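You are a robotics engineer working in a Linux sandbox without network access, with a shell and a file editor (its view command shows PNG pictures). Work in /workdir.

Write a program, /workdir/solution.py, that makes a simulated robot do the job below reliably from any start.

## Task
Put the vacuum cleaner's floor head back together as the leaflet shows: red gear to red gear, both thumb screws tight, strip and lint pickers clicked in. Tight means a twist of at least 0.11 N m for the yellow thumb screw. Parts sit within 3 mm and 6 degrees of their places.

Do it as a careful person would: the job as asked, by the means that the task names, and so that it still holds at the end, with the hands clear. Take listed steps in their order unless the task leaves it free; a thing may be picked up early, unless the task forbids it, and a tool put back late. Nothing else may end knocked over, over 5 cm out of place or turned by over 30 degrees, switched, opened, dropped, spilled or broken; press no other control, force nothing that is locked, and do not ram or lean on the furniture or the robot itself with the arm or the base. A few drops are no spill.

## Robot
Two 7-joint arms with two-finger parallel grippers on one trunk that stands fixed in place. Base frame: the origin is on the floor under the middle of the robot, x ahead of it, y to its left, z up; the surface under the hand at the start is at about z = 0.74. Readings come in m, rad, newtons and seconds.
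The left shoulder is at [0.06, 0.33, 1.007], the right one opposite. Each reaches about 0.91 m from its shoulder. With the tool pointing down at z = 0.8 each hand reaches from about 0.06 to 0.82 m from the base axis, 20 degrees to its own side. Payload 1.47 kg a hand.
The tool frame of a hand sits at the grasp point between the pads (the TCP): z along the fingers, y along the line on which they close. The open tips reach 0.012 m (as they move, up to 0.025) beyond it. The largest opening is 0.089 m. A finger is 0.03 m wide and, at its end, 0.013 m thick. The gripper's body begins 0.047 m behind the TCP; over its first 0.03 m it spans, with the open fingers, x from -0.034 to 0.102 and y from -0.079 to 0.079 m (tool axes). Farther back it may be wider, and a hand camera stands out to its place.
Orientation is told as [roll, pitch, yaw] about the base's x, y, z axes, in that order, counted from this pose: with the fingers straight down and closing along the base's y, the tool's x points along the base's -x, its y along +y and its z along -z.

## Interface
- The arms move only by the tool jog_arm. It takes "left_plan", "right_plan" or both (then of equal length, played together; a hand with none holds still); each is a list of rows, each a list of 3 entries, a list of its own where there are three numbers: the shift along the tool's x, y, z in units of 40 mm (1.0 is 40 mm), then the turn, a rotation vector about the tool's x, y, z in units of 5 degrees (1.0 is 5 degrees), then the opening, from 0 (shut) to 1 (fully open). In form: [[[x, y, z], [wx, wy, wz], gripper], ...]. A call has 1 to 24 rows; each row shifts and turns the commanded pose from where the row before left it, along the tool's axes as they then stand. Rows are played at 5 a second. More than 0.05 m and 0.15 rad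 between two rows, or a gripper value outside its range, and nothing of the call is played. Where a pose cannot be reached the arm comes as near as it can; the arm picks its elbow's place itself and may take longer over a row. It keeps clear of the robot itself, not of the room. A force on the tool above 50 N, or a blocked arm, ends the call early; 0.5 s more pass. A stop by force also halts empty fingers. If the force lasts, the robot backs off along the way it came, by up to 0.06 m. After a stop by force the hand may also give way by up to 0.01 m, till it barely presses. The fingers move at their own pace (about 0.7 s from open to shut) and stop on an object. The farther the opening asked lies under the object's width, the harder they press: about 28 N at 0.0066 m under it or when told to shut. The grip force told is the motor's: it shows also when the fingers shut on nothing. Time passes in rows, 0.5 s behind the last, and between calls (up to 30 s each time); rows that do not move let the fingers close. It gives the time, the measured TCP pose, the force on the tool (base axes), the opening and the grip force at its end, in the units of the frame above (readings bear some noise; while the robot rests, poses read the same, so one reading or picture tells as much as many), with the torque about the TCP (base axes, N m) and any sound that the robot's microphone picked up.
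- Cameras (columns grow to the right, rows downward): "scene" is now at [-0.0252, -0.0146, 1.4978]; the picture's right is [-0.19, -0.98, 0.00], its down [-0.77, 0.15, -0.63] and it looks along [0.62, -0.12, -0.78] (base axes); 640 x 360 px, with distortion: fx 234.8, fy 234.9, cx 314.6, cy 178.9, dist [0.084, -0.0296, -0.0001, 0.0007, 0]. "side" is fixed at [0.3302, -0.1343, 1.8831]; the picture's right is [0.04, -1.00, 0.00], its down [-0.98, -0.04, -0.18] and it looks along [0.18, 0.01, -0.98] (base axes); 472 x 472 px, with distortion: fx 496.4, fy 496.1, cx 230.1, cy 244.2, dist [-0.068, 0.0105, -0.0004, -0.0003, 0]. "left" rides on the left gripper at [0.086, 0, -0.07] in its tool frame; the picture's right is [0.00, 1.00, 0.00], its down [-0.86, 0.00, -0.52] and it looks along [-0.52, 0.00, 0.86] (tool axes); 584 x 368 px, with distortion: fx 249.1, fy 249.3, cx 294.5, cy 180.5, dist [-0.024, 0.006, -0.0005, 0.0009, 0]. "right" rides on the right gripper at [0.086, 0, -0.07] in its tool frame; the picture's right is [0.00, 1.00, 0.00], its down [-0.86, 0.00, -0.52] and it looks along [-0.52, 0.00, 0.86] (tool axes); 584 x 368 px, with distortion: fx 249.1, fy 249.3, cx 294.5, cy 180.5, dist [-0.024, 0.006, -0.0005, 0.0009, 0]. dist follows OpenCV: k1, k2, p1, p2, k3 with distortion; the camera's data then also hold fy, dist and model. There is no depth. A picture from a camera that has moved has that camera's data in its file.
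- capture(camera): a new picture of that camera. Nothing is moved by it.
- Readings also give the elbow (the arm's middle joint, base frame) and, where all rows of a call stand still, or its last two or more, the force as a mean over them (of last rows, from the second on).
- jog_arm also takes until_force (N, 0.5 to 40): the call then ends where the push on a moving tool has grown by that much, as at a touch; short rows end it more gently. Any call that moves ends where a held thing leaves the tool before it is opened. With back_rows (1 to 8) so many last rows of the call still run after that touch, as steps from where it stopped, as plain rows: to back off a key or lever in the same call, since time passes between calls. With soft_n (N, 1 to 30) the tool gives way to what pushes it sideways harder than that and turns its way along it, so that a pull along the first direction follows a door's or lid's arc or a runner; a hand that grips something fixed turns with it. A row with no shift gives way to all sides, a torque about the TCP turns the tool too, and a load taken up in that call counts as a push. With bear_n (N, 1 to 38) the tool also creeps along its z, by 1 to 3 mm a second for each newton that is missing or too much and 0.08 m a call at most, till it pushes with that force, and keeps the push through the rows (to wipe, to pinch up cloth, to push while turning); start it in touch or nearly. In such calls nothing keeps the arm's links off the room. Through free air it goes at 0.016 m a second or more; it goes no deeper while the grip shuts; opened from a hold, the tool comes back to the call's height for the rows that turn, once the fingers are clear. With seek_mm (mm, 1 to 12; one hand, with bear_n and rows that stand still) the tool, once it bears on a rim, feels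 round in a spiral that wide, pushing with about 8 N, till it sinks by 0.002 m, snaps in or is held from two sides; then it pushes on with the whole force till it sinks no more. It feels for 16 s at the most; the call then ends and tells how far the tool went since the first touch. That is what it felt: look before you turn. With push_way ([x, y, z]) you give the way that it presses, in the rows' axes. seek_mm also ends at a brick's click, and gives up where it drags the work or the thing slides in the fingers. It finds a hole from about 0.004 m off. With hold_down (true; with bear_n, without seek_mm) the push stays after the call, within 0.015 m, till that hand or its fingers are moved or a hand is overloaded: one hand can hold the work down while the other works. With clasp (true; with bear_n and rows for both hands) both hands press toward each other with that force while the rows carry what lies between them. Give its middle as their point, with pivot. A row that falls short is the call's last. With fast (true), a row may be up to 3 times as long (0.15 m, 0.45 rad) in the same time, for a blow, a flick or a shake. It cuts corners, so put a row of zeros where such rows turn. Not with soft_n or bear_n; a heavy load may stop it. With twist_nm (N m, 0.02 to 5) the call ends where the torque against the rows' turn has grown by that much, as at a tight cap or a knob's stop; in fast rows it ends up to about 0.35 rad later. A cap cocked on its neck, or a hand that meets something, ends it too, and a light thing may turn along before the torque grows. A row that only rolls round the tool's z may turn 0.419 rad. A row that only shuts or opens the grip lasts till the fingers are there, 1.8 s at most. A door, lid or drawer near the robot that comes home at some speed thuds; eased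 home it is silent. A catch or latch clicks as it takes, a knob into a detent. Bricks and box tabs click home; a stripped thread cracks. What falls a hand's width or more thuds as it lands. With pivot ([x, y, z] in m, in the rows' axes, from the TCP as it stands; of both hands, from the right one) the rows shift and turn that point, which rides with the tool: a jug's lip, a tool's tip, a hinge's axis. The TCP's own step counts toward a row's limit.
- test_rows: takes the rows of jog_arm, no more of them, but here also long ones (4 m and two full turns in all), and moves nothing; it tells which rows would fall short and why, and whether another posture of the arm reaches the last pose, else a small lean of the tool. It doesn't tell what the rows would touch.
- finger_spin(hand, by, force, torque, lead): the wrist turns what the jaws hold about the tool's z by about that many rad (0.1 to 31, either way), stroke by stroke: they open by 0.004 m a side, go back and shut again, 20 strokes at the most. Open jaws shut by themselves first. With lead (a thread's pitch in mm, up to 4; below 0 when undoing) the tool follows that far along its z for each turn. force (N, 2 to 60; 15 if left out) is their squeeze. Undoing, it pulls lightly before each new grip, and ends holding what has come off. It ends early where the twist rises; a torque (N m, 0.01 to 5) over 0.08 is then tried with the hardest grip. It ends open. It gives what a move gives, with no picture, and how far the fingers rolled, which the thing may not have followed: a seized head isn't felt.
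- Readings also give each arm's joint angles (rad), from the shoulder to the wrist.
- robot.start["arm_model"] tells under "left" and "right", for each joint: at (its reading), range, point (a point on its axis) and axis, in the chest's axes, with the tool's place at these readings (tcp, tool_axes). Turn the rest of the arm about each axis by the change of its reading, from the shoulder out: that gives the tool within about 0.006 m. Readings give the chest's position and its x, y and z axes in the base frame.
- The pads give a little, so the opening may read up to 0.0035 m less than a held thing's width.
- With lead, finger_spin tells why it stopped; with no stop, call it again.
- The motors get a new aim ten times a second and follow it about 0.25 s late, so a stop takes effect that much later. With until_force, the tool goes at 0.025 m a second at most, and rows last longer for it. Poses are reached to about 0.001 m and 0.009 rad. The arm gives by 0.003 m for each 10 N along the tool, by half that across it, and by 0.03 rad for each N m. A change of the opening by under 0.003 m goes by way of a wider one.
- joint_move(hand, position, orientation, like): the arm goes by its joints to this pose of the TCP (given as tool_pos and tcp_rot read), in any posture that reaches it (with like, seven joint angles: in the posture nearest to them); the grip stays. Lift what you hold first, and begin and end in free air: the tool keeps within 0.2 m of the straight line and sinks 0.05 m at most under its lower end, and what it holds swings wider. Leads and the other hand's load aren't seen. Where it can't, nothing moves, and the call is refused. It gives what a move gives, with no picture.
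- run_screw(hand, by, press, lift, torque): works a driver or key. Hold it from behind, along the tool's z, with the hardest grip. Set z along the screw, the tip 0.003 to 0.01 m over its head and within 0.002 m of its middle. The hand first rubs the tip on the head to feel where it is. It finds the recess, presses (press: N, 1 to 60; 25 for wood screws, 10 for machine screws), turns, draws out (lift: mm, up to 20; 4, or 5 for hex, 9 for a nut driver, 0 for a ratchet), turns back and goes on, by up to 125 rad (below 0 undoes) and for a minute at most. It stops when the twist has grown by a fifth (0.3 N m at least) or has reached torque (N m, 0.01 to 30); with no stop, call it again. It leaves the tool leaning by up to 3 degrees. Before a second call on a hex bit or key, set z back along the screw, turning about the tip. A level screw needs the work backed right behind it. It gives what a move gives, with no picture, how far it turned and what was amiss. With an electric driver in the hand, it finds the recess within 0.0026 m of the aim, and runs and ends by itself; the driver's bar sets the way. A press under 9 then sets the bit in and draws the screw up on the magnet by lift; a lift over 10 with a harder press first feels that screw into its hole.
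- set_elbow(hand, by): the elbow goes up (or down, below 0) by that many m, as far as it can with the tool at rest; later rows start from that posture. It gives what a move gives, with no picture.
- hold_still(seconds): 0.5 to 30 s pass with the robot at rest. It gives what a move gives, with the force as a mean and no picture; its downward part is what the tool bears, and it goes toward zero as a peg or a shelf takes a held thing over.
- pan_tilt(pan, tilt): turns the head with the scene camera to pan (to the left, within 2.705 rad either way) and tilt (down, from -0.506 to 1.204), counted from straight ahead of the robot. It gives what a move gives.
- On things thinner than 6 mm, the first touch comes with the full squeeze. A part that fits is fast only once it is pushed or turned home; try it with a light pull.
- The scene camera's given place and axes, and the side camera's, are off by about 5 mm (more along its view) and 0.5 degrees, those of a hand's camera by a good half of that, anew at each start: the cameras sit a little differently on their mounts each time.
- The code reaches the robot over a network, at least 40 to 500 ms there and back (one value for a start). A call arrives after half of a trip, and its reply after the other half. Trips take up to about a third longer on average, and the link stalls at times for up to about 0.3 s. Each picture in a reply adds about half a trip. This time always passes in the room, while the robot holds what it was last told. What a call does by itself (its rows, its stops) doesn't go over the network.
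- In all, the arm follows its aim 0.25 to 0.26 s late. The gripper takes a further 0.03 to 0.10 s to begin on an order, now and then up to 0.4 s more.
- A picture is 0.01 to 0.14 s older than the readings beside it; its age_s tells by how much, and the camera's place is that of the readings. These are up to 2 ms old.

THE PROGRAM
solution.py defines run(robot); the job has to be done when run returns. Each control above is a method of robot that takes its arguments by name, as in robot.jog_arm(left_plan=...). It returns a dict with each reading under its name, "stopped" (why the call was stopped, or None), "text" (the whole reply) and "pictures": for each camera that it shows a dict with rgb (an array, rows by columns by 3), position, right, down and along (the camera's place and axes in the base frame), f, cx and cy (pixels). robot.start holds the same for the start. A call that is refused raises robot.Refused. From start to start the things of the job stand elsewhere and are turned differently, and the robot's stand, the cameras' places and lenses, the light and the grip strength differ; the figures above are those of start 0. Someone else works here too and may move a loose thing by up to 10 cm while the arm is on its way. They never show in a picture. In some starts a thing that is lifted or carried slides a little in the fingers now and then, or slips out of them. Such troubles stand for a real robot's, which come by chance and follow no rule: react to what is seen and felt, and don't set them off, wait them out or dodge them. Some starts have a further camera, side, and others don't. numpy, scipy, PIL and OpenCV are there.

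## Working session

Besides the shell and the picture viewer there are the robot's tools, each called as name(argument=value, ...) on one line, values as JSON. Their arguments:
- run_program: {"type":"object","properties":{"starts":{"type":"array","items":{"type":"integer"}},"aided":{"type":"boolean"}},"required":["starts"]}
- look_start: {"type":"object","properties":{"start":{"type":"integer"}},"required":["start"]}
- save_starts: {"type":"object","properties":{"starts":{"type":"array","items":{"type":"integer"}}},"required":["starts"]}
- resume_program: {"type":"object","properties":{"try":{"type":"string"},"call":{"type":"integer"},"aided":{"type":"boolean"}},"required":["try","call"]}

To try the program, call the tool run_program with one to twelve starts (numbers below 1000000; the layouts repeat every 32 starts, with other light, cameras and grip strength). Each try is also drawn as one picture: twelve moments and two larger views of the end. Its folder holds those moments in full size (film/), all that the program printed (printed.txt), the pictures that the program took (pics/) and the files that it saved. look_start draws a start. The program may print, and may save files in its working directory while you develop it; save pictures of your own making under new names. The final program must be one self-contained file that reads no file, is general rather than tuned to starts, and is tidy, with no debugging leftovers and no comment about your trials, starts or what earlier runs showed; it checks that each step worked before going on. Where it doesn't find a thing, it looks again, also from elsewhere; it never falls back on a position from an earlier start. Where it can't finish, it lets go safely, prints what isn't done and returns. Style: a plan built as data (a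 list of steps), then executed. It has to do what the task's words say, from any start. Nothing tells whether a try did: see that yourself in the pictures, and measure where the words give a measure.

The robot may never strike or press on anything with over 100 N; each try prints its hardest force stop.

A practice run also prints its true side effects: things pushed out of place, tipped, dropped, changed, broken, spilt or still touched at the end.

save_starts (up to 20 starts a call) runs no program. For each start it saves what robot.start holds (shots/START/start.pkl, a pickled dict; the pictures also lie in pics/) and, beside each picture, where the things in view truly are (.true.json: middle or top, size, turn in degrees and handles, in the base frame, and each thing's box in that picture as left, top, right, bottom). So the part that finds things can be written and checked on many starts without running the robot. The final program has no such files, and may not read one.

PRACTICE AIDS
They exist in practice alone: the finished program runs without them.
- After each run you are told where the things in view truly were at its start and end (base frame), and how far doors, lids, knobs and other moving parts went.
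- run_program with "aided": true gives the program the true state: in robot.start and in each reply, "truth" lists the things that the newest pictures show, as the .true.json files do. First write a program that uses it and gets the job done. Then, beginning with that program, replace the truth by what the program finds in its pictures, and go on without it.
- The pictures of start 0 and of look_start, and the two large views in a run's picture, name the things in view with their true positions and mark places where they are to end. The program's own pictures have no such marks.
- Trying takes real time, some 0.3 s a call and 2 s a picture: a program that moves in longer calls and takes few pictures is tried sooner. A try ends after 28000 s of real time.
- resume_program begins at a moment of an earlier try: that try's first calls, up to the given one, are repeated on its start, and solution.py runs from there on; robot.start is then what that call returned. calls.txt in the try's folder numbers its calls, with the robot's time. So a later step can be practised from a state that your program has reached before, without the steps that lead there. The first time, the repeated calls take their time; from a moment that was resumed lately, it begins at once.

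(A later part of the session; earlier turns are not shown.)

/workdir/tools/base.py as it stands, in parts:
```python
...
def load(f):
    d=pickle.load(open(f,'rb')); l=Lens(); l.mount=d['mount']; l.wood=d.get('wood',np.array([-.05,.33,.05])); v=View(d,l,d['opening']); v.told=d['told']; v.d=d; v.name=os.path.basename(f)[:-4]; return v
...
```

```bash
cd /workdir && cat exp/dev.py exp/x.py exp/e6.py exp/e8.py exp/e9.py
```

```text
import pickle
_look=Arm.look
_N=[0]; _LAST=[None]
class Spy:
    def __init__(s,r): s.__dict__['r']=r
    def __getattr__(s,k): return getattr(s.r,k)
    def capture(s,**k):
        _LAST[0]=s.r.capture(**k); return _LAST[0]
_init=Arm.__init__
def _dev_init(self,robot,*a,**k): _init(self,Spy(robot),*a,**k)
Arm.__init__=_dev_init
def _dev_look(self,name=None):
    v=_look(self); _N[0]+=1
    d=dict(_LAST[0]['pictures'][self.side]); d['read']={k:x for k,x in self.reply.items() if k not in('pictures','arm_model','truth')}; d['truth']=_LAST[0].get('truth'); d['mount']=self.mount; d['told']=v.told; d['opening']=self.opening; d['side']=self.side
    v.name=name or f'v{_N[0]:03d}'
    pickle.dump(d,open(v.name+'.pkl','wb'))
    return v
Arm.look=_dev_look
def TR(robot,n):
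    return [t for t in robot.start['truth'] if t['name']==n]
def st(a,tag=''):
    r=a.reply; y,l=yaw_and_lean(a.pose)
    print(tag,'t',r['t'],np.round(a.pose[:3,3]*1e3,1),'yaw %.1f'%y,np.round(l,1),'F',np.round(a.force,1),'T',a.reading('wrist_torque'),'w %.1f'%a.opening,a.reading('finger_force'),[l for l in r['text'].split('\n') if not l.startswith(('t:','left_','right_','chest','head pan','left joints','right joints'))] or '')

def tp(t,dz=0): return pose([t['centre'][0],t['centre'][1],0.74+dz*MM])@turn(z=t['yaw'])
def show(T): return f"{np.round(T[:3,3]*1e3,2)} {np.round(np.degrees(turn_of(T)),2)}"
def calib(a,H):
    c=apply(H,np.array([0,0,.025])); s=-1 if a.side=='right' else 1; V=[]
    for y,sl,d in [(30,5,.2),(120,45,.2),(240,25,.2)]:
        assert a.travel(viewpoint(c,d,s*y,sl),0.84); V.append(a.look())
    a.mount,f=fit_mount(V,HOUSING,H); print('mount',show(a.mount),'H',show(f.pose),f.score); return f.pose
def grasp_at(T,top,depth,width,yaw,at=(0,0)):
    return T@shift(*at,top-depth+tip_reach(width))@turn(z=yaw)@TOOL_DOWN
def inhand(a,v,shape,rel,others=(),spread=(3,.5,2,.5,2,.5)):
    v.hand=hand_shape(a.opening+4)
    f=fit([v],shape,v.tool@rel,spread,others,v.tool@shift(z=20))
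    r=inverse(v.tool)@f.pose; d=inverse(shift(z=20))@r@inverse(rel)@shift(z=20)
    print('  inhand change',show(d),'score %.2f'%f.score); return r
def pick(a,shape,T,top,depth,width,yaws,name,spread=ON_TABLE,pre=16,others=(),squeeze=None,at=(0,0),turned=False,hs=(3,.5,2,.5,2,.5)):
    T0=T
    for yaw in yaws:
        if turned: T=T0@turn(z=yaw); yaw=0
        g=grasp_at(T,top,depth,width,yaw,at); a.asked=width+pre
        if a.travel(raised(g,depth+20),0.85): break
    else: raise Trouble('reach')
    v=a.look(name+'_pre'); f=fit([v],shape,T,spread,others=others); print(name,'found',show(f.pose),'%.2f'%f.score); T=f.pose
    g=grasp_at(T,top,depth,width,yaw,at); a.settle(raised(g,depth+3),0.5); a.move(g,4,until_force=5); a.settle(g,0.4); st(a,' down')
    a.grip(0 if squeeze is None else width-squeeze); st(a,' shut'); rel=inverse(a.pose)@T
    a.move(raised(g,30),10); st(a,' up')
    return inhand(a,a.look(name+'_held'),shape,rel,spread=hs),yaw
def over(a,shape,rel,H,seat,clear,name,base=HOUSING,others=(),hs=(3,.5,2,.5,2,.5)):
    if not a.travel(raised(H@seat@inverse(rel),clear+6),0.87): return None
    v=a.look(name+'_over'); rel=inhand(a,v,shape,rel,spread=hs)
    f=fit([v],base,H,(5,5,0,0,0,3),[(shape,v.tool@rel)]+list(others)); print('  H',show(f.pose),'%.2f'%f.score); H=f.pose
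    g=H@seat@inverse(rel); a.settle(raised(g,clear),0.25); return g,H,rel
def err(a,g,tag): st(a,tag+' err '+str(np.round((a.pose[:3,3]-g[:3,3])*1e3,1))+' %.2f'%gap(a.pose,g)[1])
def leave(a,w,name):
    a.grip(w); a.move(raised(a.pose,45),10); return a.look(name+'_after')
def run(robot):
    L,R=Arm(robot,'left'),Arm(robot,'right')
    L.travel(tool_pose((0.3,0.45,0.95),20),0.9)
    H=calib(R,tp(TR(robot,'vacuum head housing')[0])@shift(y=-28.5))
    a=R
    for k,t in enumerate(TR(robot,'white bearing block')):
        rel,yaw=pick(a,BLOCK,tp(t),29.6,9,24,sorted((0,180),key=lambda y:abs(wrap(t['yaw']+y+90))),f'B{k}',at=(-3,0),turned=True)
        s=(1,-1)[k]
        seat=shift(s*SOCKET[0],SOCKET[1],FLOOR)@turn(z=(0 if s>0 else 180))
        g,H,rel=over(a,BLOCK,rel,H,seat,15,f'B{k}'); err(a,g,' hover')
        a.move(raised(g,-2),2,until_force=5); err(a,g,' pushed')
        v=leave(a,29,f'B{k}'); f=fit([v],BLOCK,H@seat,(2,2,2,2,2,2),[(HOUSING,H)]); print('  placed',show(inverse(H@seat)@f.pose),f.score)
    t=TR(robot,'brush roller')[0]
    rel,yaw=pick(a,ROLLER,tp(t,30),15,20,30,(0,),'R',(8,8,1,0,0,3),pre=12,at=(-42,0))
    seat=shift(0,SOCKET[1],28.5)
    g,H,rel=over(a,ROLLER,rel,H,seat,13,'R'); err(a,g,' hover')
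    a.move(raised(g,-2),2,until_force=5); err(a,g,' pushed')
    v=leave(a,33,'R'); f=fit([v],ROLLER,H@seat,(2,2,2,0,2,2),[(HOUSING,H)]); print('  placed',show(inverse(H@seat)@f.pose),f.score)
    for k,t in enumerate(TR(robot,'grey wheel')):
        rel,yaw=pick(a,WHEEL,tp(t,28),20,11,14,(90,),f'W{k}',(8,8,0,0,0,3),pre=12,hs=(3,.5,2,.5,0,.5))
        seat=shift((1,-1)[k]*FORKS[0],FORKS[1],30.2)
        g,H,rel=over(a,WHEEL,rel,H,seat,27,f'W{k}',hs=(3,.5,2,.5,0,.5)); err(a,g,' hover')
        a.move(raised(g,-2),2,until_force=5); err(a,g,' pushed')
        v=leave(a,22,f'W{k}'); f=fit([v],WHEEL,H@seat,(2,2,2,0,2,2),[(HOUSING,H)]); print('  placed',show(inverse(H@seat)@f.pose),f.score)
    t=TR(robot,'sole plate')[0]
    rel,yaw=pick(a,PLATE,tp(t),17.7,6.7,11.5,(0,),'S',(8,8,0,0,0,3),pre=12,at=(-45,CHANNEL))
    seat=shift(z=27)
    g,H,rel=over(a,PLATE,rel,H,seat,22,'S'); err(a,g,' hover')
    a.move(raised(g,-2),2,until_force=8); err(a,g,' pushed')
    v=leave(a,22,'S'); f=fit([v],PLATE,H@seat,(3,3,3,2,2,2)); print('  placed',show(inverse(H@seat)@f.pose),f.score)
    print('H',H.tolist(),'mount',a.mount.tolist())
    P=H@seat
    for k,t in enumerate(TR(robot,'yellow thumb screw')[:1]):
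        rel,yaw=pick(a,SCREW,tp(dict(t,yaw=-90)),24.5,8,22,(0,),f'Y{k}',(8,8,0,0,0,0),pre=14,hs=(3,.5,2,0,0,0))
        seat=shift((1,-1)[k]*BOSS[0],BOSS[1],DECK-15)
        g,P,rel=over(a,SCREW,rel,P,seat,19,f'Y{k}',PLATE,hs=(3,.5,2,0,0,0)); err(a,g,' hover')
        a.move(raised(g,-2),2,until_force=5); err(a,g,' pushed')
        a.look('Y_in')
        for i in range(2):
            r=a.call('finger_spin',hand='right',by=6.3,force=15,torque=0.14,lead=1.0); a.resync(); print(r['text']); err(a,g,' spun')
            v=a.look(f'Y_spun{i}'); f=fit([v],SCREW,P@seat,(1,1,10,0,0,0)); print('  placed',show(inverse(P@seat)@f.pose),f.score)
def extra(r): return [l for l in r['text'].split('\n') if not l.startswith(('left_','right_','chest','head pan'))]
def run(robot):
    L,R=Arm(robot,'left'),Arm(robot,'right')
    L.travel(tool_pose((0.3,0.45,0.95),20),0.9)
    H=calib(R,tp(TR(robot,'vacuum head housing')[0])@shift(y=-28.5))
    a=R
    t=TR(robot,'sole plate')[0]
    rel,yaw=pick(a,PLATE,tp(t),17.7,6.7,11.5,(0,),'S',(8,8,0,0,0,3),pre=12,at=(-45,CHANNEL))
    seat=shift(z=27)
    g,H,rel=over(a,PLATE,rel,H,seat,22,'S'); err(a,g,' hover')
    a.move(raised(g,-2),2,until_force=8); err(a,g,' pushed')
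    v=leave(a,22,'S'); f=fit([v],PLATE,H@seat,(3,3,3,2,2,2)); print('  placed',show(inverse(H@seat)@f.pose),f.score)
    P=H@seat
    near=lambda n: sorted(TR(robot,n),key=lambda t:np.hypot(t['centre'][0]-.06,t['centre'][1]+.33))
    for k,t in enumerate(near('yellow thumb screw')[:1]):
        rel,yaw=pick(a,SCREW,tp(dict(t,yaw=-90)),24.5,8,22,(0,),f'Y{k}',(8,8,0,0,0,0),pre=14,hs=(3,.5,2,0,0,0))
        seat=shift((1,-1)[k]*BOSS[0],BOSS[1],DECK-15)
        g,P,rel=over(a,SCREW,rel,P,seat,19,f'Y{k}',PLATE,hs=(3,.5,2,0,0,0)); err(a,g,' hover')
        a.move(raised(g,-2),2,until_force=5); err(a,g,' pushed')
        v=a.look('Y_in'); f=fit([v],SCREW,P@seat,(2,2,10,0,0,0)); print('  placed',show(inverse(P@seat)@f.pose),f.score)
        a.grip(30); 
        v=a.look('Y_free'); f=fit([v],SCREW,P@seat,(2,2,10,0,0,0)); print('  placed',show(inverse(P@seat)@f.pose),f.score)
        a.settle(raised(g,(inverse(P@seat)@f.pose)[2,3]/MM+0.5),.3)
        for i in range(5):
            r=a.call('finger_spin',hand='right',by=12.6,force=15,torque=0.14,lead=1.0); a.resync(); print(extra(r)); err(a,g,' spun')
            a.asked=32
            v=a.look(f'Y_spun{i}'); f=fit([v],SCREW,P@seat,(2,2,10,0,0,0)); print('  placed',show(inverse(P@seat)@f.pose),f.score)
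            if r['fingers rolled']<12: break
    a.move(raised(a.pose,45),10)
    t=TR(robot,'rubber strip')[0]
    rel,yaw=pick(a,STRIP,tp(t,5),17.8,8,4,(0,),'T',(8,8,1,0,0,3),pre=12,at=(-25,0))
    seat=shift(0,CHANNEL,DECK)
    g,P,rel=over(a,STRIP,rel,P,seat,12,'T',PLATE); err(a,g,' hover')
    a.move(raised(g,-2),2,until_force=4); err(a,g,' pushed'); a.look('T_in')
    for F in (6,12,18):
        a.play([a.aim]*5,bear_n=F); err(a,g,f' bear {F}')
    a.move(raised(a.pose,3),2); err(a,g,' eased')
    v=leave(a,10,'T'); f=fit([v],STRIP,P@seat,(3,2,5,0,2,1),[(PLATE,P)]); print('  placed',show(inverse(P@seat)@f.pose),f.score)
    for k,t in enumerate(near('red lint picker')[:1]):
        rel,yaw=pick(a,PICKER,tp(t),13.7,7,12,sorted((0,180),key=lambda y:abs(wrap(t['yaw']+y+90))),f'P{k}',turned=True)
        s=(1,-1)[k]
        seat=shift(s*POCKET[0],POCKET[1],DECK)@turn(z=(0 if s<0 else 180))
        g,P,rel=over(a,PICKER,rel,P,seat,8,f'P{k}',PLATE); err(a,g,' hover')
        a.move(raised(g,-2),2,until_force=4); err(a,g,' pushed'); a.look(f'P{k}_in')
        for F in (6,12,18):
            a.play([a.aim]*5,bear_n=F); err(a,g,f' bear {F}')
        a.move(raised(a.pose,3),2); err(a,g,' eased')
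        v=leave(a,18,f'P{k}'); f=fit([v],PICKER,P@seat,(2,2,4,2,2,2),[(PLATE,P)]); print('  placed',show(inverse(P@seat)@f.pose),f.score)
def run(robot):
    L,R=Arm(robot,'left'),Arm(robot,'right')
    L.travel(tool_pose((0.3,0.42,1.0),0),0.98)
    for k,(x,y,d,sl) in enumerate([(0.52,-0.12,0.38,12),(0.72,-0.15,0.40,35),(0.56,-0.50,0.38,12)]):
        print(R.travel(viewpoint(np.array([x,y,.74]),d,0,sl),0.98)); R.look(f'R{k}')
    for k,(x,y,d,sl) in enumerate([(0.52,0.28,0.30,15),(0.70,0.10,0.30,25),(0.42,0.06,0.30,10)]):
        print(L.travel(viewpoint(np.array([x,y,.74]),d,0,sl),0.93)); L.look(f'L{k}')
```

```bash
cd /workdir && cat tools/base.py tools/t_find.py tools/t_plan.py tools/pk.py tools/lay.py tools/both.sh; ls runs runs/013_start0 runs/013_start0/film | head -80; cat shots/0/pics/000_scene.true.json | head -60
```

```text
import glob,pickle,sys,os
sys.path.insert(0,'/workdir/tools')
for _f in sorted(glob.glob('/workdir/src/[a-y]_*.py')): exec(compile(open(_f).read(),_f,'exec'))
def load(f):
    d=pickle.load(open(f,'rb')); l=Lens(); l.mount=d['mount']; l.wood=d.get('wood',np.array([-.05,.33,.05])); v=View(d,l,d['opening']); v.told=d['told']; v.d=d; v.name=os.path.basename(f)[:-4]; return v
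def show(T): return f"{np.round(T[:3,3]*1e3,2)} {np.round(np.degrees(turn_of(T)),2)}"
def draw(v,items,sc=3,crop=None):
    im=cv2.resize(v.rgb[...,::-1],None,fx=sc,fy=sc,interpolation=cv2.INTER_CUBIC)
    cols=[(0,255,0),(255,0,255),(0,255,255),(255,255,0),(0,0,255)]
    for k,(s,T) in enumerate(items):
        _,px,_=v.edges(s,T,[it for j,it in enumerate(items) if j!=k])
        for p in px: cv2.circle(im,tuple(np.round(((p+.5)*sc-.5)*4).astype(int)),4,cols[k%5],-1,cv2.LINE_AA,2)
    if crop: im=im[int(crop[1]*sc):int(crop[3]*sc),int(crop[0]*sc):int(crop[2]*sc)]
    im=im.copy(); cv2.putText(im,v.name,(4,14),0,0.5,(0,255,255),1)
    return im
def mont(ims,cols,out='/workdir/view/a.png'):
    h=max(i.shape[0] for i in ims); w=max(i.shape[1] for i in ims)
    ims=[np.pad(i,((0,h-i.shape[0]),(0,w-i.shape[1]),(0,0))) for i in ims]
    while len(ims)%cols: ims.append(ims[0]*0)
    cv2.imwrite(out,np.vstack([np.hstack(ims[i:i+cols]) for i in range(0,len(ims),cols)]))
import lay as _lay
NAMES={'brush roller':'roller','grey wheel':'wheel','leaflet':'leaflet','red lint picker':'picker','roller stand':'stand','rubber strip':'strip','sole plate':'plate','vacuum head housing':'housing','wheel holder':'holder','white bearing block':'block','yellow thumb screw':'screw'}
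def truth_poses(ths):
    out={}
    for t in ths:
        n=NAMES.get(t['name']); c=t['centre']
        if n is None: continue
        z={'roller':c[2],'wheel':c[2]}.get(n,t['foot_top_z'][0])
        T=pose((c[0],c[1],z))@turn(z=t['yaw'])
        if n=='housing': T=T@shift(y=-28.5)
        if n=='leaflet': T=T@shift(y=-96.5)
        if not any(gap(T,o)[0]<3 for o in out.get(n,[])): out.setdefault(n,[]).append(T)
    return out
def survey_views(s,run='013'):
    V=[load(f) for f in sorted(glob.glob(f'/workdir/runs/{run}_start{s}/[RL]?.pkl'))]
    for h in 'RL':
        W=[v for v in V if v.name[0]==h]; l=Lens()
        for v in W: v.lens=l
        l.learn_wood(W,.74)
    return V,truth_poses(_lay.things(s%32)+[t for v in V for t in (v.d['truth'] or [])])
def start_views(s):
    d=pickle.load(open(f'/workdir/shots/{s}/start.pkl','rb')); V=[]
    for h in('right','left'):
        v=View(d['pictures'][h],Lens(),89); v.lens.learn_wood([v],.74); v.name=h[0].upper()+'s'; v.d={'side':h}; V.append(v)
    return V,truth_poses(_lay.things(s))
exec(open('/workdir/tools/base.py').read())
import time
KK=dict(housing=HOUSING,leaflet=LEAFLET,plate=PLATE,stand=STAND,holder=HOLDER,roller=ROLLER,strip=STRIP,wheel=WHEEL,screw=SCREW,picker=PICKER,block=BLOCK)
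def emulate(s,V,T):
    f=f'/workdir/view/mount{s}.pkl'
    if os.path.exists(f):
        V[0].lens.mount,V[-1].lens.mount=pickle.load(open(f,'rb')); return
    items=[(KK[n].shape,T[n][0]) for n in('housing','plate','stand','holder') if n in T]
    def sight(x):
        V[0].lens.mount=nudge(x[:6]); V[-1].lens.mount=nudge(x[6:12])
        return [(v,sh,t@nudge([x[12+3*i],x[13+3*i],0,0,0,x[14+3*i]]),()) for v in V for i,(sh,t) in enumerate(items)]
    x,sc=solve_edges(sight,(3,3,3,.5,.5,.5)*2+(.03,.03,.3)*len(items),(7,6,5,4,3,2,1.5,1.3))
    print('emulated',x[:12].round(1),sc); pickle.dump((V[0].lens.mount,V[-1].lens.mount),open(f,'wb'))
for s in map(int,sys.argv[1:]):
    V,T=survey_views(s); emulate(s,V,T); known=[]; P={}; out=[]
    for n,k in KK.items():
        t0=time.time(); got=[]; W=V[3:] if n in('housing',) else V
        if k.name in NESTS:
            b,ns=NESTS[k.name]
            got=sorted([recognise(W,k,P[b.name]@x,(4,4,0,0,0,2),known) for x in ns],key=lambda f:-f.score)[:k.count]
            pass
            got=[f for f in got if f.score>SURE]
        if n=='leaflet': got=[search_leaflet(W,.74,known)]
        if len(got)<k.count: got+=search(W,k,.74,WORK_AREA,known,k.count-len(got)+1)
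        for f in got[:k.count]: known.append((k.shape,f.pose)); P[k.name]=f.pose
        e=[]
        for f in got:
            t=min(T.get(n,[np.eye(4)]),key=lambda t:gap(t,f.pose)[0])
            d=gap(t,f.pose)[0]; y=min(abs(wrap(yaw_of(t@a)-yaw_of(f.pose))) for a in k.alike); e.append('%.2f'%f.score+('' if d<2.5 and (y<4 or n=='screw') else '!%.0f,%.0f'%(d,y)+(str((inverse(t)@f.pose)[:2,3].round(3)) if n=='leaflet' else '')))
        out.append(f"{n} {' '.join(e)};")
    print(s,' '.join(out),flush=True)
exec(open('/workdir/tools/base.py').read())
import time
KK=dict(housing=HOUSING,leaflet=LEAFLET,plate=PLATE,stand=STAND,holder=HOLDER,roller=ROLLER,strip=STRIP,wheel=WHEEL,screw=SCREW,picker=PICKER,block=BLOCK)
class Th:
    def __init__(s,k,p): s.kind,s.pose=k,p
    @property
    def body(s): return s.kind.shape,s.pose
class Rb: pass
steps=[(BLOCK,[shift(s*117,-36.5,4.5) for s in SIDES],7),(ROLLER,[shift(0,-36.5,28.5)],4),(WHEEL,[shift(s*55,41.45,30.2) for s in SIDES],3),(PLATE,[shift(z=27)],3),
 (SCREW,[shift(s*111,41.45,22+6) for s in SIDES],4),(STRIP,[shift(0,2.4,37)],0),(PICKER,[shift(s*21.4,41.45,37) for s in SIDES],0)]
for s in map(int,sys.argv[1:]):
    rb=Rb(); rb.start=pickle.load(open(f'/workdir/shots/{s}/start.pkl','rb')); arms=[Arm(rb,h) for h in('right','left')]
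    T=survey_views(s)[1] if s<12 else truth_poses(_lay.things(s))
    if 'leaflet' not in T: T['leaflet']=[pose((T['roller'][0][0,3]+(.06 if s!=27 else .015),T['roller'][0][1,3]-.05,.74))@turn(z=-90)] if s!=16 else []
    th=[Th(KK[n],t@KK[n].rests[0]) for n in T for t in T[n]]; H=T['housing'][0]; out=[]; t0=time.time()
    for k,seats,lg in steps:
        parts=[t for t in th if t.kind is k]
        M={(i,j):(moves(arms,p,H@x,lg,.74,[o.body for o in th if o is not p])+[None])[0] for i,p in enumerate(parts) for j,x in enumerate(seats)}
        if len(parts)<len(seats): continue
        perm=min(itertools.permutations(range(len(seats))),key=lambda q:sum(M[i,j].cost if M[i,j] else 30 for i,j in enumerate(q)))
        out.append(k.name.split()[-1][:3]+':'+','.join(f"{M[i,j].arm.side[0]}{M[i,j].cost:.0f}" if M[i,j] else 'XXX' for i,j in enumerate(perm)))
        for i,j in enumerate(perm): parts[i].pose=H@seats[j]
    print(s,' '.join(out),'%.0fs'%(time.time()-t0),flush=True)
# pk.py out cols scale crop|- files.pkl
import sys,pickle,cv2,numpy as np
out,cols,sc,crop=sys.argv[1],int(sys.argv[2]),float(sys.argv[3]),sys.argv[4]
ims=[]
for f in sys.argv[5:]:
    im=np.asarray(pickle.load(open(f,'rb'))['rgb'])[...,::-1]
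    if crop!='-':
        x0,y0,x1,y1=map(int,crop.split(',')); im=im[y0:y1,x0:x1]
    im=cv2.resize(im,None,fx=sc,fy=sc,interpolation=cv2.INTER_CUBIC)
    cv2.putText(im,f.split('/')[-1][:-4],(4,14),0,0.5,(0,255,255),1); ims.append(im)
h=max(i.shape[0] for i in ims); w=max(i.shape[1] for i in ims)
ims=[np.pad(i,((0,h-i.shape[0]),(0,w-i.shape[1]),(0,0))) for i in ims]
while len(ims)%cols: ims.append(ims[0]*0)
cv2.imwrite(out,np.vstack([np.hstack(ims[i:i+cols]) for i in range(0,len(ims),cols)]))
import json,glob,sys,pickle
def things(s):
    th={}
    for f in glob.glob(f'shots/{s}/pics/*.true.json'):
        for t in json.load(open(f))['things']:
            th[(t['name'],tuple(t['centre']))]=t
    return [th[k] for k in sorted(th)]
if __name__=='__main__':
  ab={'brush roller':'R','grey wheel':'W','leaflet':'L','red lint picker':'P','roller stand':'St','rubber strip':'Sr','sole plate':'So','vacuum head housing':'H','wheel holder':'Wh','white bearing block':'B','yellow thumb screw':'Y'}
  for s in range(32):
    out=[]
    for t in things(s):
        a=ab.get(t['name'],t['name'])
        if a in('W','Sr'): 
            if a=='W' and t['tilt']==11: continue
            if a=='Sr' and t['tilt']==0 and t['centre'][2]==0.754: continue
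        c=t['centre']
        e=''
        if t['tilt'] not in (0,) and not(a=='R' and t['tilt']==7): e=f"!t{t['tilt']}"
        if a in 'PBY' and t['foot_top_z'][0]>0.741: e+=f"!z{t['foot_top_z'][0]}"
        out.append(f"{a}({c[0]*1000:.0f},{c[1]*1000:.0f}"+(f",{t['yaw']:.0f}" if a not in 'Y' else '')+f"){e}")
    print(s,'side' if glob.glob(f'shots/{s}/pics/*side.png') else 'NOSIDE',' '.join(out))
#!/bin/bash
cd /workdir; export OMP_NUM_THREADS=1 OPENBLAS_NUM_THREADS=1
python3 $1 $2 > view/f1.txt 2>&1 & python3 $1 $3 > view/f2.txt 2>&1; wait; cat view/f1.txt view/f2.txt
runs:
002_start1
004_start1
005_start0
006_start0
007_start7
008_start7
009_start30
010_start30
011_start30
012_start19
012_start4
013_start0
013_start1
013_start10
013_start11
013_start2
013_start3
013_start4
013_start5
013_start6
013_start7
013_start8
013_start9

runs/013_start0:
L0.pkl
L1.pkl
L2.pkl
R0.pkl
R1.pkl
R2.pkl
calls.txt
film
film.png
pics
printed.txt
solution.py

runs/013_start0/film:
00_0s.png
01_0s.png
02_6s.png
03_6s.png
04_13s.png
05_13s.png
06_19s.png
07_19s.png
08_25s.png
09_25s.png
10_30s.png
11_30s.png
{"time_s": 0.0, "things": [{"name": "vacuum head housing", "centre": [0.542, -0.121, 0.757], "size": [0.27, 0.204, 0.034], "yaw": -85.0, "tilt": 0, "foot_top_z": [0.74, 0.774], "box": [276, 161, 354, 213]}, {"name": "brush roller", "centre": [0.771, -0.135, 0.77], "size": [0.244, 0.03, 0.03], "yaw": -93.0, "tilt": 7, "foot_top_z": [0.753, 0.787], "box": [279, 136, 332, 147]}, {"name": "sole plate", "centre": [0.59, -0.524, 0.749], "size": [0.277, 0.147, 0.018], "yaw": -166.0, "tilt": 0, "foot_top_z": [0.74, 0.758], "box": [370, 137, 438, 190]}, {"name": "white bearing block", "centre": [0.437, 0.083, 0.755], "size": [0.014, 0.024, 0.03], "yaw": 114.0, "tilt": 0, "foot_top_z": [0.74,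 0.769], "box": [258, 208, 266, 219]}, {"name": "grey wheel", "centre": [0.7, 0.154, 0.768], "size": [0.027, 0.04, 0.04], "yaw": -90.0, "tilt": 11, "foot_top_z": [0.744, 0.791], "box": [238, 156, 245, 166]}, {"name": "white bearing block", "centre": [0.543, 0.271, 0.755], "size": [0.014, 0.024, 0.03], "yaw": -138.0, "tilt": 0, "foot_top_z": [0.74, 0.769], "box": [205, 193, 215, 203]}, {"name": "grey wheel", "centre": [0.7, 0.084, 0.768], "size": [0.027, 0.04, 0.04], "yaw": -90.0, "tilt": 11, "foot_top_z": [0.744, 0.791], "box": [255, 154, 261, 164]}, {"name": "rubber strip", "centre": [0.719, -0.132, 0.754], "size": [0.2, 0.004, 0.018], "yaw": -93.0, "tilt": 0, "foot_top_z": [0.745, 0.763], "box": [285, 148, 330, 156]}, {"name": "yellow thumb screw", "centre": [0.599, 0.238, 0.752], "size": [0.022, 0.022, 0.025], "yaw": 176.0, "tilt": 0, "foot_top_z": [0.74, 0.765], "box": [216, 181, 223, 188]}, {"name": "red lint picker", "centre": [0.501, 0.102, 0.747], "size": [0.034, 0.012, 0.014], "yaw": -30.0, "tilt": 0, "foot_top_z": [0.74, 0.754], "box": [253, 196, 260, 206]}, {"name": "yellow thumb screw", "centre": [0.765, 0.102, 0.752], "size": [0.022, 0.022, 0.025], "yaw": -83.0, "tilt": 0, "foot_top_z": [0.74, 0.765], "box": [251, 148, 256, 154]}, {"name": "red lint picker", "centre": [0.565, 0.174, 0.747], "size": [0.034, 0.012, 0.014], "yaw": -32.0, "tilt": 0, "foot_top_z": [0.74, 0.754], "box": [234, 186, 241, 195]}, {"name": "roller stand", "centre": [0.749, -0.134, 0.756], "size": [0.28, 0.09, 0.033], "yaw": -93.0, "tilt": 0, "foot_top_z": [0.74, 0.773], "box": [276, 137, 338, 159]}, {"name": "wheel holder", "centre": [0.677, 0.119, 0.755], "size": [0.14, 0.104, 0.031], "yaw": -90.0, "tilt": 0, "foot_top_z": [0.74, 0.771], "box": [234, 156, 268, 180]}, {"name": "leaflet",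 "centre": [0.961, -0.184, 0.873], "size": [0.42, 0.193, 0.265], "yaw": -90.0, "tilt": 0, "foot_top_z": [0.74, 1.005], "box": [258, 59, 354, 137]}]}
```

View /workdir/start0/pics/000_side.png

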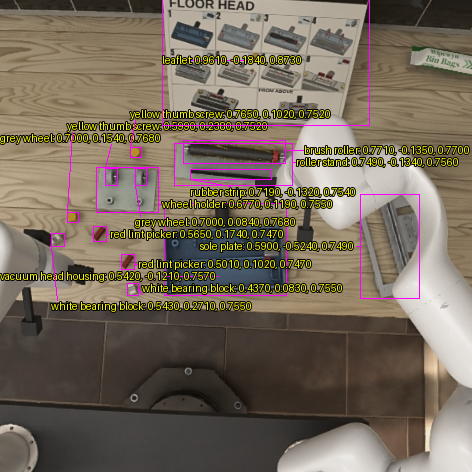

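View /workdir/start0/pics/000_scene.png

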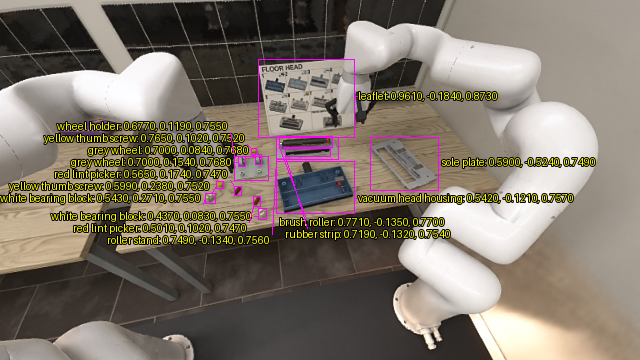

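```bash
cd /workdir && python3 tools/lay.py; python3 - <<'E'
import pickle,numpy as np
for s in range(0,32,3):
    d=pickle.load(open(f'shots/{s}/start.pkl','rb'))
    print(s,d['left_tool_pos'],d['right_tool_pos'],d['left_joint angles'],d['right_joint angles'],d['chest position'])
print(d['arm_model']['right'])
E
```

```text
0 side R(771,-135,-93) L(961,-184,-90) P(501,102,-30) P(565,174,-32) St(749,-134,-93) So(590,-524,-166) H(542,-121,-85) Wh(677,119,-90) B(437,83,114) B(543,271,-138) Y(599,238) Y(765,102)
1 side R(557,-169,-88) L(729,-137,-88) P(226,-25,79) P(318,138,-54) St(535,-170,-88) So(390,-488,29) H(359,-160,-89) Wh(427,151,-92) B(453,266,-36) B(652,181,143) Y(374,84)!z0.745 Y(536,128)
2 side R(770,-147,-89) P(564,150,122) P(623,171,124) St(749,-147,-89) So(584,-519,58) H(556,-150,-87) Wh(735,127,-91) B(493,19,-109) B(762,265,-81) Y(529,284) Y(611,112)
3 side R(712,-197,-92) P(409,-25,48) P(454,137,-88) St(691,-197,-92) So(598,-532,-63) H(516,-200,-89) Wh(605,70,-90) B(545,238,-27) B(707,-7,-95) Y(483,-12) Y(779,109)
4 side R(717,-277,-89) P(439,7,-93) P(489,-43,37) St(696,-278,-89) So(551,-582,-29) H(500,-246,-93) Wh(589,5,-96) B(387,24,178) B(474,23,35) Y(704,-60) Y(799,0)
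5 side R(761,-131,-96) P(475,135,50) P(706,178,78) So(615,-497,-150) H(533,-177,-82) Wh(613,125,-95) B(463,199,164) B(771,163,-25) Y(541,261) Y(586,254)
6 side R(696,-215,-87) P(470,35,-40) P(712,15,-44) St(674,-216,-87) So(476,-534,-105) H(490,-209,95) Wh(605,70,-90) B(682,172,-113) B(695,83,-53) Y(482,84) Y(560,33)!t4!z0.746
7 side R(731,-90,91)!t169 P(320,-19,94) P(409,124,-177) St(645,-154,-85) So(524,-445,163) H(459,-116,-91) Wh(580,139,-98) B(344,252,27) B(492,160,25) Y(426,317) Y(457,91)
8 side R(782,-127,-91) L(923,-242,-91) P(455,53,-131) P(650,23,164) St(760,-127,-91) So(610,-464,-48) H(553,-149,-90) Wh(632,154,-108) B(475,214,-19) B(810,55,-128) Y(506,24) Y(742,138)
9 side R(658,-169,-85) P(348,-18,102) P(587,70,93) St(636,-170,-85) So(507,-556,52) H(456,-237,-89) Wh(506,37,-86) B(545,141,71) B(646,211,117) Y(392,6) Y(644,107)
10 side R(725,-292,-87) P(666,185,140) P(716,143,-96) So(601,-529,-1) H(489,-247,-93) Wh(496,54,-96) B(378,46,-157) B(538,226,20) Y(469,-60) Y(644,53)
11 side R(770,-182,-85) P(510,-2,153) P(552,42,23) So(647,-525,121) H(549,-191,-94) Wh(679,65,-88) B(699,194,120) B(795,45,152) Y(537,131) Y(810,119)
12 side R(655,-33,-83) P(371,223,100) P(392,385,86) St(634,-35,-83) So(502,-411,109) H(435,-50,87) Wh(473,272,-85) B(313,204,56) B(642,235,-78) Y(438,146) Y(697,307)
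13 side R(755,-179,-92) P(499,29,-24) P(776,76,-9) So(576,-524,-16) H(540,-195,-98) Wh(618,72,-111) B(679,205,50) B(829,-43,175) Y(457,150) Y(519,193)
14 side R(764,-89,-90) P(456,138,168) P(672,242,-122) St(742,-89,-90) So(571,-480,75) H(571,-115,-90) Wh(566,132,-66) B(434,2,170) B(510,301,-74) Y(507,251) Y(745,101)
15 side R(671,-174,-85) L(827,-128,-88) P(395,190,118) P(479,131,-60) St(649,-176,-85) So(521,-536,-55) H(462,-179,-89) Wh(575,76,-87) B(323,-181,-161) B(360,40,-67) Y(420,5) Y(670,43)
16 side R(584,-312,-177) P(444,84,-72) P(523,170,60) St(688,-150,-89) So(605,-528,-12) H(490,-122,-79) Wh(605,120,-90) B(505,96,-73) B(637,285,-123) Y(464,277) Y(711,48)
17 side R(723,-68,-89) P(432,101,164) P(482,264,-6) St(701,-68,-89) So(617,-454,-25) H(488,-108,-98) Wh(629,175,-87) B(426,238,79) B(559,321,-113) Y(478,110) Y(720,223)
18 side R(811,-92,-95) P(616,46,-13) P(802,200,-129) So(703,-413,-1) H(597,-153,-83) B(583,115,-148) B(669,34,178) Y(503,200) Y(588,165)
19 side R(668,-258,-94) L(839,-221,-91) P(396,-42,-110) P(421,147,82) St(647,-256,-94) So(510,-580,29) H(455,-247,-90) Wh(501,18,-81) B(345,14,-50) B(611,61,95) Y(318,-195) Y(627,-57)
20 side R(720,-167,-89) P(669,238,-93) P(736,147,-71) St(698,-167,-89) So(623,-446,-175) H(522,-125,88) Wh(615,106,-93) B(455,176,-71) B(727,86,140) Y(461,121) Y(524,205)
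21 side R(761,-121,-92) P(464,33,-100) P(601,250,-86) So(670,-470,83) H(555,-150,-90) Wh(694,111,-94) B(495,107,58) B(577,46,-126) Y(663,249) Y(809,165)
22 side R(775,-187,-92) P(422,88,-10) P(564,86,52) St(753,-187,-92) So(595,-511,102) H(519,-136,119) Wh(655,120,-90) B(633,266,-32) B(841,39,-151) Y(551,146) Y(735,103)
23 side R(704,-70,-100) P(494,262,-107) P(743,137,-142) St(682,-66,-100) So(608,-468,82) H(476,-88,-91) Wh(612,173,-97) B(431,221,117) B(636,304,-116) Y(490,160) Y(709,196)
24 side R(700,-56,-88) P(401,298,154) P(701,205,4) St(679,-57,-88) So(518,-383,-25) H(489,-52,-93) Wh(597,273,-88) B(386,178,-136) B(432,123,-98) Y(497,126) Y(625,129)
25 side R(762,-41,-93) P(482,113,-159) P(559,119,-5) St(740,-40,-93) So(626,-425,-46) H(562,-68,-91) Wh(651,229,-101) B(480,189,-103) B(507,328,176) Y(414,196) Y(764,207)
26 side R(772,-95,-89) P(440,75,-98) P(766,221,-80) St(751,-96,-89) So(628,-450,55) H(555,-100,-90) Wh(623,153,-95) B(495,157,160) B(497,95,135) Y(716,301) Y(751,98)
27 side R(840,-30,89)!t139 P(438,116,-42) P(457,265,-58) St(742,-75,-85) So(577,-413,-118) H(560,-71,-89) Wh(655,170,-90) B(525,248,-39) B(749,153,1) Y(467,164) Y(523,180)
28 side R(764,-189,-86) P(493,116,-58) P(591,249,57) So(546,-473,89) H(543,-168,-88) Wh(678,86,-94) B(476,276,132) B(557,108,-124) Y(728,218) Y(771,97)
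29 side R(757,-150,-90) P(502,122,96) P(533,48,-138) St(735,-150,-90) So(639,-488,-105) H(569,-153,-89) Wh(644,126,-90) B(586,249,89) B(637,302,-17) Y(461,39) Y(747,182)
30 side R(671,-185,-89) P(420,29,84) P(450,195,52) St(649,-186,-89) So(523,-539,78) H(460,-203,-88) Wh(542,66,-59) B(335,68,-25) B(415,90,-101) Y(328,-151) Y(373,146)
31 side R(723,-96,-86) P(439,237,-45) P(499,291,-125) St(702,-98,-86) So(566,-428,-10) H(492,-115,-96) Wh(628,176,-92) B(407,103,135) B(532,166,96) Y(484,341) Y(534,106)
0 [0.4307, 0.1699, 1.0236] [0.6014, -0.2596, 0.9956] [0.686, -0.26, -0.25, 2.14, -0.066, 1.255, -2.676] [-0.911, 0.73, 1.456, 1.613, -0.73, 1.463, -2.541] [-0.0, 0.0, 1.007]
3 [0.3852, 0.0718, 1.0652] [0.4684, -0.3395, 1.0359] [0.813, -0.22, -0.126, 1.99, -0.028, 1.37, -2.445] [1.166, -0.487, -0.976, 2.072, -0.407, 1.375, -2.81] [-0.0001, 0.0, 1.007]
6 [0.4483, 0.1151, 1.0495] [0.4572, -0.2804, 1.0184] [0.721, -0.124, -0.201, 1.936, -0.026, 1.326, -2.615] [1.197, -0.461, -0.904, 2.149, -0.37, 1.309, -2.693] [0.0, 0.0001, 1.0069]
9 [0.4222, 0.1895, 1.05] [0.4206, -0.1931, 1.0662] [0.677, -0.319, -0.264, 2.115, -0.084, 1.337, -2.695] [1.422, -0.52, -0.824, 2.061, -0.377, 1.461, -2.428] [-0.0, -0.0001, 1.007]
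12 [0.4136, 0.3315, 1.0863] [0.3871, -0.0604, 1.0695] [1.335, -0.836, -0.848, 2.061, -0.595, 1.689, -2.536] [0.661, -0.188, 0.024, 1.948, 0.005, 1.381, -2.456] [0.0001, -0.0, 1.0071]
15 [0.4432, 0.1336, 1.016] [0.5081, -0.3143, 0.9822] [0.738, -0.162, -0.246, 2.07, -0.042, 1.23, -2.634] [1.51, -0.422, -1.311, 2.066, -0.435, 1.223, -2.761] [0.0, -0.0, 1.0069]
18 [0.3727, 0.1194, 1.0779] [0.4288, -0.1743, 1.027] [1.061, -0.375, -0.382, 2.065, -0.138, 1.428, -2.417] [1.435, -0.443, -0.869, 2.128, -0.344, 1.325, -2.438] [-0.0, 0.0002, 1.007]
21 [0.462, 0.2658, 1.0553] [0.3708, -0.1257, 1.0728] [1.216, -0.419, -0.873, 2.032, -0.323, 1.398, -2.697] [1.075, -0.4, -0.4, 2.096, -0.154, 1.419, -2.412] [-0.0001, -0.0, 1.0069]
24 [0.3831, 0.2592, 1.0692] [0.3827, -0.0826, 1.0748] [1.422, -0.853, -0.777, 2.178, -0.56, 1.635, -2.334] [0.805, -0.248, -0.131, 1.988, -0.033, 1.4, -2.457] [0.0001, -0.0, 1.007]
27 [0.428, 0.2511, 1.0464] [0.4327, -0.1643, 1.0567] [1.211, -0.541, -0.787, 2.145, -0.379, 1.41, -2.578] [1.485, -0.421, -0.88, 2.025, -0.325, 1.401, -2.433] [0.0001, 0.0001, 1.007]
30 [0.4367, 0.1532, 1.0421] [0.4442, -0.2482, 1.0899] [0.7, -0.22, -0.236, 2.051, -0.052, 1.306, -2.658] [1.658, -0.749, -0.976, 1.939, -0.602, 1.663, -2.37] [-0.0001, 0.0001, 1.0071]
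{'at': [1.65894, -0.7491, -0.97564, 1.93993, -0.60179, 1.66312, -2.36963], 'range': [[-3.05433, 3.05433], [-2.02458, 2.05949], [-3.05433, 3.05433], [-0.05236, 3.15905], [-3.05433, 3.05433], [-1.65806, 3.10669], [-3.05433, 3.05433]], 'point': [[0.06, -0.33, 0.0], [0.06, -0.33, 0.0], [0.0776, -0.5288, 0.2145], [0.119, -0.5035, 0.2346], [0.3899, -0.3013, 0.3297], [0.3899, -0.3013, 0.3297], [0.4443, -0.2483, 0.2327]], 'axis': [[0.0, 0.0, 1.0], [-0.9961, -0.088, 0.0], [0.0599, -0.6784, 0.7322], [-0.6119, 0.5546, 0.5639], [0.714, 0.6941, 0.092], [-0.6971, 0.717, 0.0002], [-0.0003, 0.0, -1.0]], 'slides': [False, False, False, False, False, False, False], 'tcp': [0.4443, -0.2483, 0.0829], 'tool_axes': [[-1.0, 0.0006, 0.0003], [0.0006, 1.0, 0.0], [-0.0003, 0.0, -1.0]]}
```

```bash
cd /workdir && cat runs/012_start4/printed.txt | cut -c1-330 | head -70; tail -5 runs/013_start0/calls.txt | cut -c1-300
```

```text
mount [ 0.16 -0.24  1.42] [-0.06  0.34 -0.46] H [ 471.37 -244.16  740.49] [ -0.    -0.   -93.04] 0.7354821888859858
S found [ 550.66 -581.83  740.  ] [  0.     0.   -29.16] 0.68
 down t 39.2 [ 512.2 -557.6  776.1] yaw -29.0 [ 0.1 -0. ] F [ 0.2 -0.4 -0.3] T [0.0, 0.0, 0.03] w 23.5 0.0 
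 shut t 40.4 [ 512.2 -557.6  776.1] yaw -29.5 [ 0.1 -0. ] F [-0.2  0.1 -0.1] T [-0.01, -0.09, -0.01] w 12.0 27.9 
 up t 41.6 [ 512.  -557.8  806.1] yaw -29.5 [0.1 0.1] F [-0.3  0.5 -0.6] T [0.02, 0.04, 0.0] w 12.0 28.0 
  inhand change [-0.31 -0.06 -0.72] [ 0.07 -0.18  0.12] score 0.69
  inhand change [-0.06  0.06 -0.05] [ 0.09 -0.08 -0.05] score 0.71
  H [ 471.32 -243.55  740.49] [ -0.    -0.   -93.02] 0.81
 hover err [ 0.4 -0.  22. ] 0.40 t 53.3 [ 476.5 -198.1  824.8] yaw -93.4 [-0.1  0.2] F [-0.8 -1.1 -1.5] T [0.04, 0.02, -0.01] w 11.5 27.9 
 pushed err [ 1.2 -0.3  0.2] 0.30 t 56.5 [ 477.3 -198.4  803. ] yaw -93.3 [ 0.4 -0. ] F [-2.3 -0.4  3.8] T [-0.32, 0.06, 0.03] w 11.5 27.7 
  placed [0.14 0.8  0.29] [-0.17 -0.03 -0.06] 0.7450119434189124
Y0 found [703.43 -60.32 740.  ] [  0.   0. -90.] 0.75
 down t 75.9 [703.2 -60.2 781. ] yaw -89.9 [-0.1 -0.2] F [ 0.7  0.7 -0.8] T [-0.03, -0.01, -0.01] w 36.2 0.0 
 shut t 77.2 [703.4 -60.4 781.2] yaw -89.9 [-0.1 -0.2] F [-0.1 -0.2  0.1] T [-0.01, 0.0, -0.03] w 22.1 27.7 
 up t 78.4 [703.9 -61.1 811.5] yaw -89.9 [-0.1 -0.2] F [ 0.1 -0.8 -0.2] T [0.0, 0.0, 0.0] w 22.1 27.5 
  inhand change [-1.22 -0.19  1.06] [ 0. -0. -0.] score 0.76
  inhand change [ 0.15 -0.01 -0.09] [-0. -0.  0.] score 0.77
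  H [ 471.34 -244.22  767.49] [ -0.    -0.   -93.07] 0.72
 hover err [ 0.2 -0.5 19. ] 0.21 t 89.6 [ 507.2 -356.8  823.7] yaw -93.1 [-0.2 -0.1] F [-0.3  0.8 -0.7] T [0.03, -0.01, 0.03] w 22.1 28.2 
 pushed err [ 0.1 -0.5  5.6] 0.21 t 91.8 [ 507.1 -356.8  810.3] yaw -93.1 [-0.2 -0.1] F [-0.4 -0.2 -2.5] T [-0.02, -0.03, -0.01] w 22.1 27.7 ["stopped in row 8 (right hand): the force on the tool changed by as much as was asked; the commanded pose now lies on the row's line, as far along as the tool got"]
  placed [0.44 0.37 7.14] [0. 0. 0.] 0.7060524031429426
  placed [-0.1   0.34  6.06] [0. 0. 0.] 0.8019473467662686
['t: 138.9', 'fingers rolled: 12.601', 'strokes: 5']
 spun err [-0.  -0.4  5.2] 177.99 t 138.9 [ 507.  -356.7  809.9] yaw 85.0 [0.5 0.6] F [-0.3  0.   0. ] T [0.03, -0.02, 0.0] w 32.3 0.0 ['fingers rolled: 12.601', 'strokes: 5']
  placed [-1.51 -0.2   3.52] [0. 0. 0.] 0.7509755042596249
['t: 189.1', 'fingers rolled: 12.601', 'strokes: 5']
 spun err [-0.2 -1.4  3.2] 175.70 t 189.1 [ 506.8 -357.7  807.9] yaw 82.7 [0.4 0.5] F [-0.1 -0.1  0.1] T [-0.02, -0.03, 0.01] w 32.3 0.1 ['fingers rolled: 12.601', 'strokes: 5']
  placed [-0.24  0.01  1.56] [0. 0. 0.] 0.7843808650259076
['t: 238.9', 'fingers rolled: 12.601', 'strokes: 5']
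 spun err [-2.6 -1.9  1.3] 173.35 t 238.9 [ 504.4 -358.2  806. ] yaw 80.4 [0.4 0.3] F [ 0.  0. -0.] T [-0.01, -0.01, -0.01] w 32.3 0.0 ['fingers rolled: 12.601', 'strokes: 5']
  placed [ 0.05 -2.15 -0.37] [0. 0. 0.] 0.7980672594961553
['t: 253.2', 'fingers rolled: 1.1', 'strokes: 3', 'stopped: the twist at the wrist rose to the torque asked for']
 spun err [-3.  -1.5  1.2] 102.13 t 253.2 [ 504.  -357.8  805.9] yaw 9.2 [-0.2  0.4] F [-0.  -0.3  0. ] T [0.0, -0.01, -0.03] w 32.3 0.0 ['fingers rolled: 1.1', 'strokes: 3', 'stopped: the twist at the wrist rose to the torque asked for']
  placed [ 0.6  -1.79 -0.91] [0. 0. 0.] 0.7559127034402531
T found [ 665.97 -278.82  745.23] [  0.     0.   -88.35] 0.83
 down t 268.9 [ 665.5 -254.   779.6] yaw -88.5 [0.1 0.2] F [0.  0.5 0.3] T [0.03, -0.02, 0.01] w 15.7 0.1 
 shut t 270.0 [ 665.5 -253.8  779.6] yaw -88.5 [-0.2 -0.3] F [-0.2 -0.2  0.3] T [-0.02, -0.02, 0.0] w 4.0 26.1 
 up t 271.4 [ 666.1 -253.8  810.1] yaw -88.6 [-0.1 -0.3] F [-0.9 -0.6 -0.1] T [0.01, 0.0, 0.01] w 4.0 25.5 
  inhand change [-0.44  0.15  1.72] [ 0.13  0.7  -0.13] score 0.76
  inhand change [ 1.22 -0.14  0.07] [0.09 3.61 0.06] score 0.74
  H [ 470.25 -244.19  767.49] [ -0.    -0.   -93.68] 0.68
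 hover err [-0.3  0.7 11. ] 0.29 t 282.0 [ 474.2 -217.9  824.7] yaw -93.7 [-0.  -4.4] F [ 0.2 -0.2  0. ] T [0.01, 0.03, 0.01] w 4.0 25.6 
 pushed err [0.3 0.  3. ] 0.37 t 283.8 [ 474.8 -218.6  816.7] yaw -93.7 [-0.  -4.3] F [-0.8  1.1  0.3] T [0.06, 0.01, 0.01] w 4.0 25.8 ["stopped in row 6 (right hand): the force on the tool changed by as much as was asked; the commanded pose now lies on the row's line, as far along as the tool got"]
 bear 6 err [0.4 0.6 2. ] 0.71 t 286.7 [ 474.9 -218.   815.7] yaw -94.0 [ 0.  -3.9] F [-0.5 -0.6  4.7] T [0.4, 0.03, 0.06] w 4.0 25.4 
 bear 12 err [ 0.5  0.7 -2.7] 0.63 t 288.3 [ 475.  -217.9  811. ] yaw -94.1 [-0.1 -4. ] F [-1.6 -1.1  8.6] T [0.33, -0.02, -0.01] w 4.0 25.7 ['heard: snap']
 bear 18 err [ 0.5  0.8 -2.7] 0.45 t 290.0 [ 475.  -217.8  811. ] yaw -94.1 [ 0.1 -4.2] F [-5.6 -0.7 17.4] T [0.2, 0.11, 0.0] w 4.0 25.6 
 eased err [ 0.3  0.8 -2.7] 0.36 t 291.2 [ 474.8 -217.8  811. ] yaw -94.0 [ 0.2 -4.3] F [-3.3  0.7 13.5] T [0.07, 0.09, -0.04] w 4.0 25.8 
  placed [-0.82 -0.26  8.63] [ 1.02  0.07 -0.02] 0.7339861907401852
P0 found [439.55   6.88 740.  ] [ -0.    -0.   -92.93] 0.81
 down t 307.8 [440.2   7.6 771.6] yaw -93.0 [-0.2  0.2] F [ 0.2  0.5 -0.7] T [0.0, 0.0, 0.0] w 27.7 0.0 
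 shut t 309.0 [440.2   7.7 771.6] yaw -93.0 [-0.2  0.2] F [-0.  0.  0.] T [-0.03, 0.01, -0.01] w 12.1 27.5 
 up t 310.3 [439.1   7.1 801.5] yaw -93.0 [-0.2  0.2] F [ 0.3 -0.2 -0.6] T [0.0, 0.01, -0.03] w 12.1 27.8 
  inhand change [-1.98  0.39  1.98] [ 0.04 -0.24 -0.04] score 0.88
  inhand change [ 0.42 -0.13  1.14] [-0.08  2.03  0.24] score 0.62
  H [ 470.08 -244.54  767.49] [ -0.    -0.   -93.65] 0.62
 hover err [ 0.2 -0.2  7.6] 0.18 t 320.8 [ 509.7 -271.7  819.8] yaw 86.6 [-0.2 -1.4] F [0.9 0.8 0.3] T [-0.02, 0.0, -0.01] w 10.7 28.2 
 pushed err [0.3 0.9 0.5] 0.28 t 322.6 [ 509.8 -270.6  812.7] yaw 86.7 [-0.2 -1.4] F [ 0.   1.6 -0.3] T [0.05, -0.01, 0.0] w 10.7 27.9 ["stopped in row 5 (right hand): the force on the tool changed by as much as was asked; the commanded pose now lies on the row's line, as far along as the tool got"]
 bear 6 err [ 0.1  0.3 -1.7] 0.57 t 325.4 [ 509.6 -271.2  810.5] yaw 86.7 [-0.2 -1. ] F [-0.8  1.8  3.6] T [-0.21, 0.08, -0.03] w 10.7 27.6 ['heard: snap']
 bear 12 err [ 0.1  0.3 -1.7] 0.52 t 327.1 [ 509.6 -271.2  810.5] yaw 86.7 [-0.2 -1.1] F [-4.7  1.  11.2] T [-0.15, 0.16, -0.01] w 10.7 28.0 
 bear 18 err [ 0.7  0.4 -1.4] 0.52 t 328.7 [ 510.2 -271.1  810.8] yaw 86.7 [-0.2 -1.1] F [-7.1  0.3 17.2] T [-0.14, 0.2, -0.01] w 10.7 27.8 
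 eased err [ 0.8  0.5 -1.4] 0.77 t 329.7 [ 510.3 -271.   810.8] yaw 86.6 [-0.4 -0.8] F [-5.5  2.2 11.7] T [-0.41, 0.18, -0.08] w 10.7 28.0 
  placed [-0.2  -0.63 -2.56] [0.42 2.01 0.98] 0.7481056779357114
22 25.2 s capture
23 25.8 s test_rows
24 28.1 s jog_arm
25 29.3 s jog_arm
26 29.6 s capture
```

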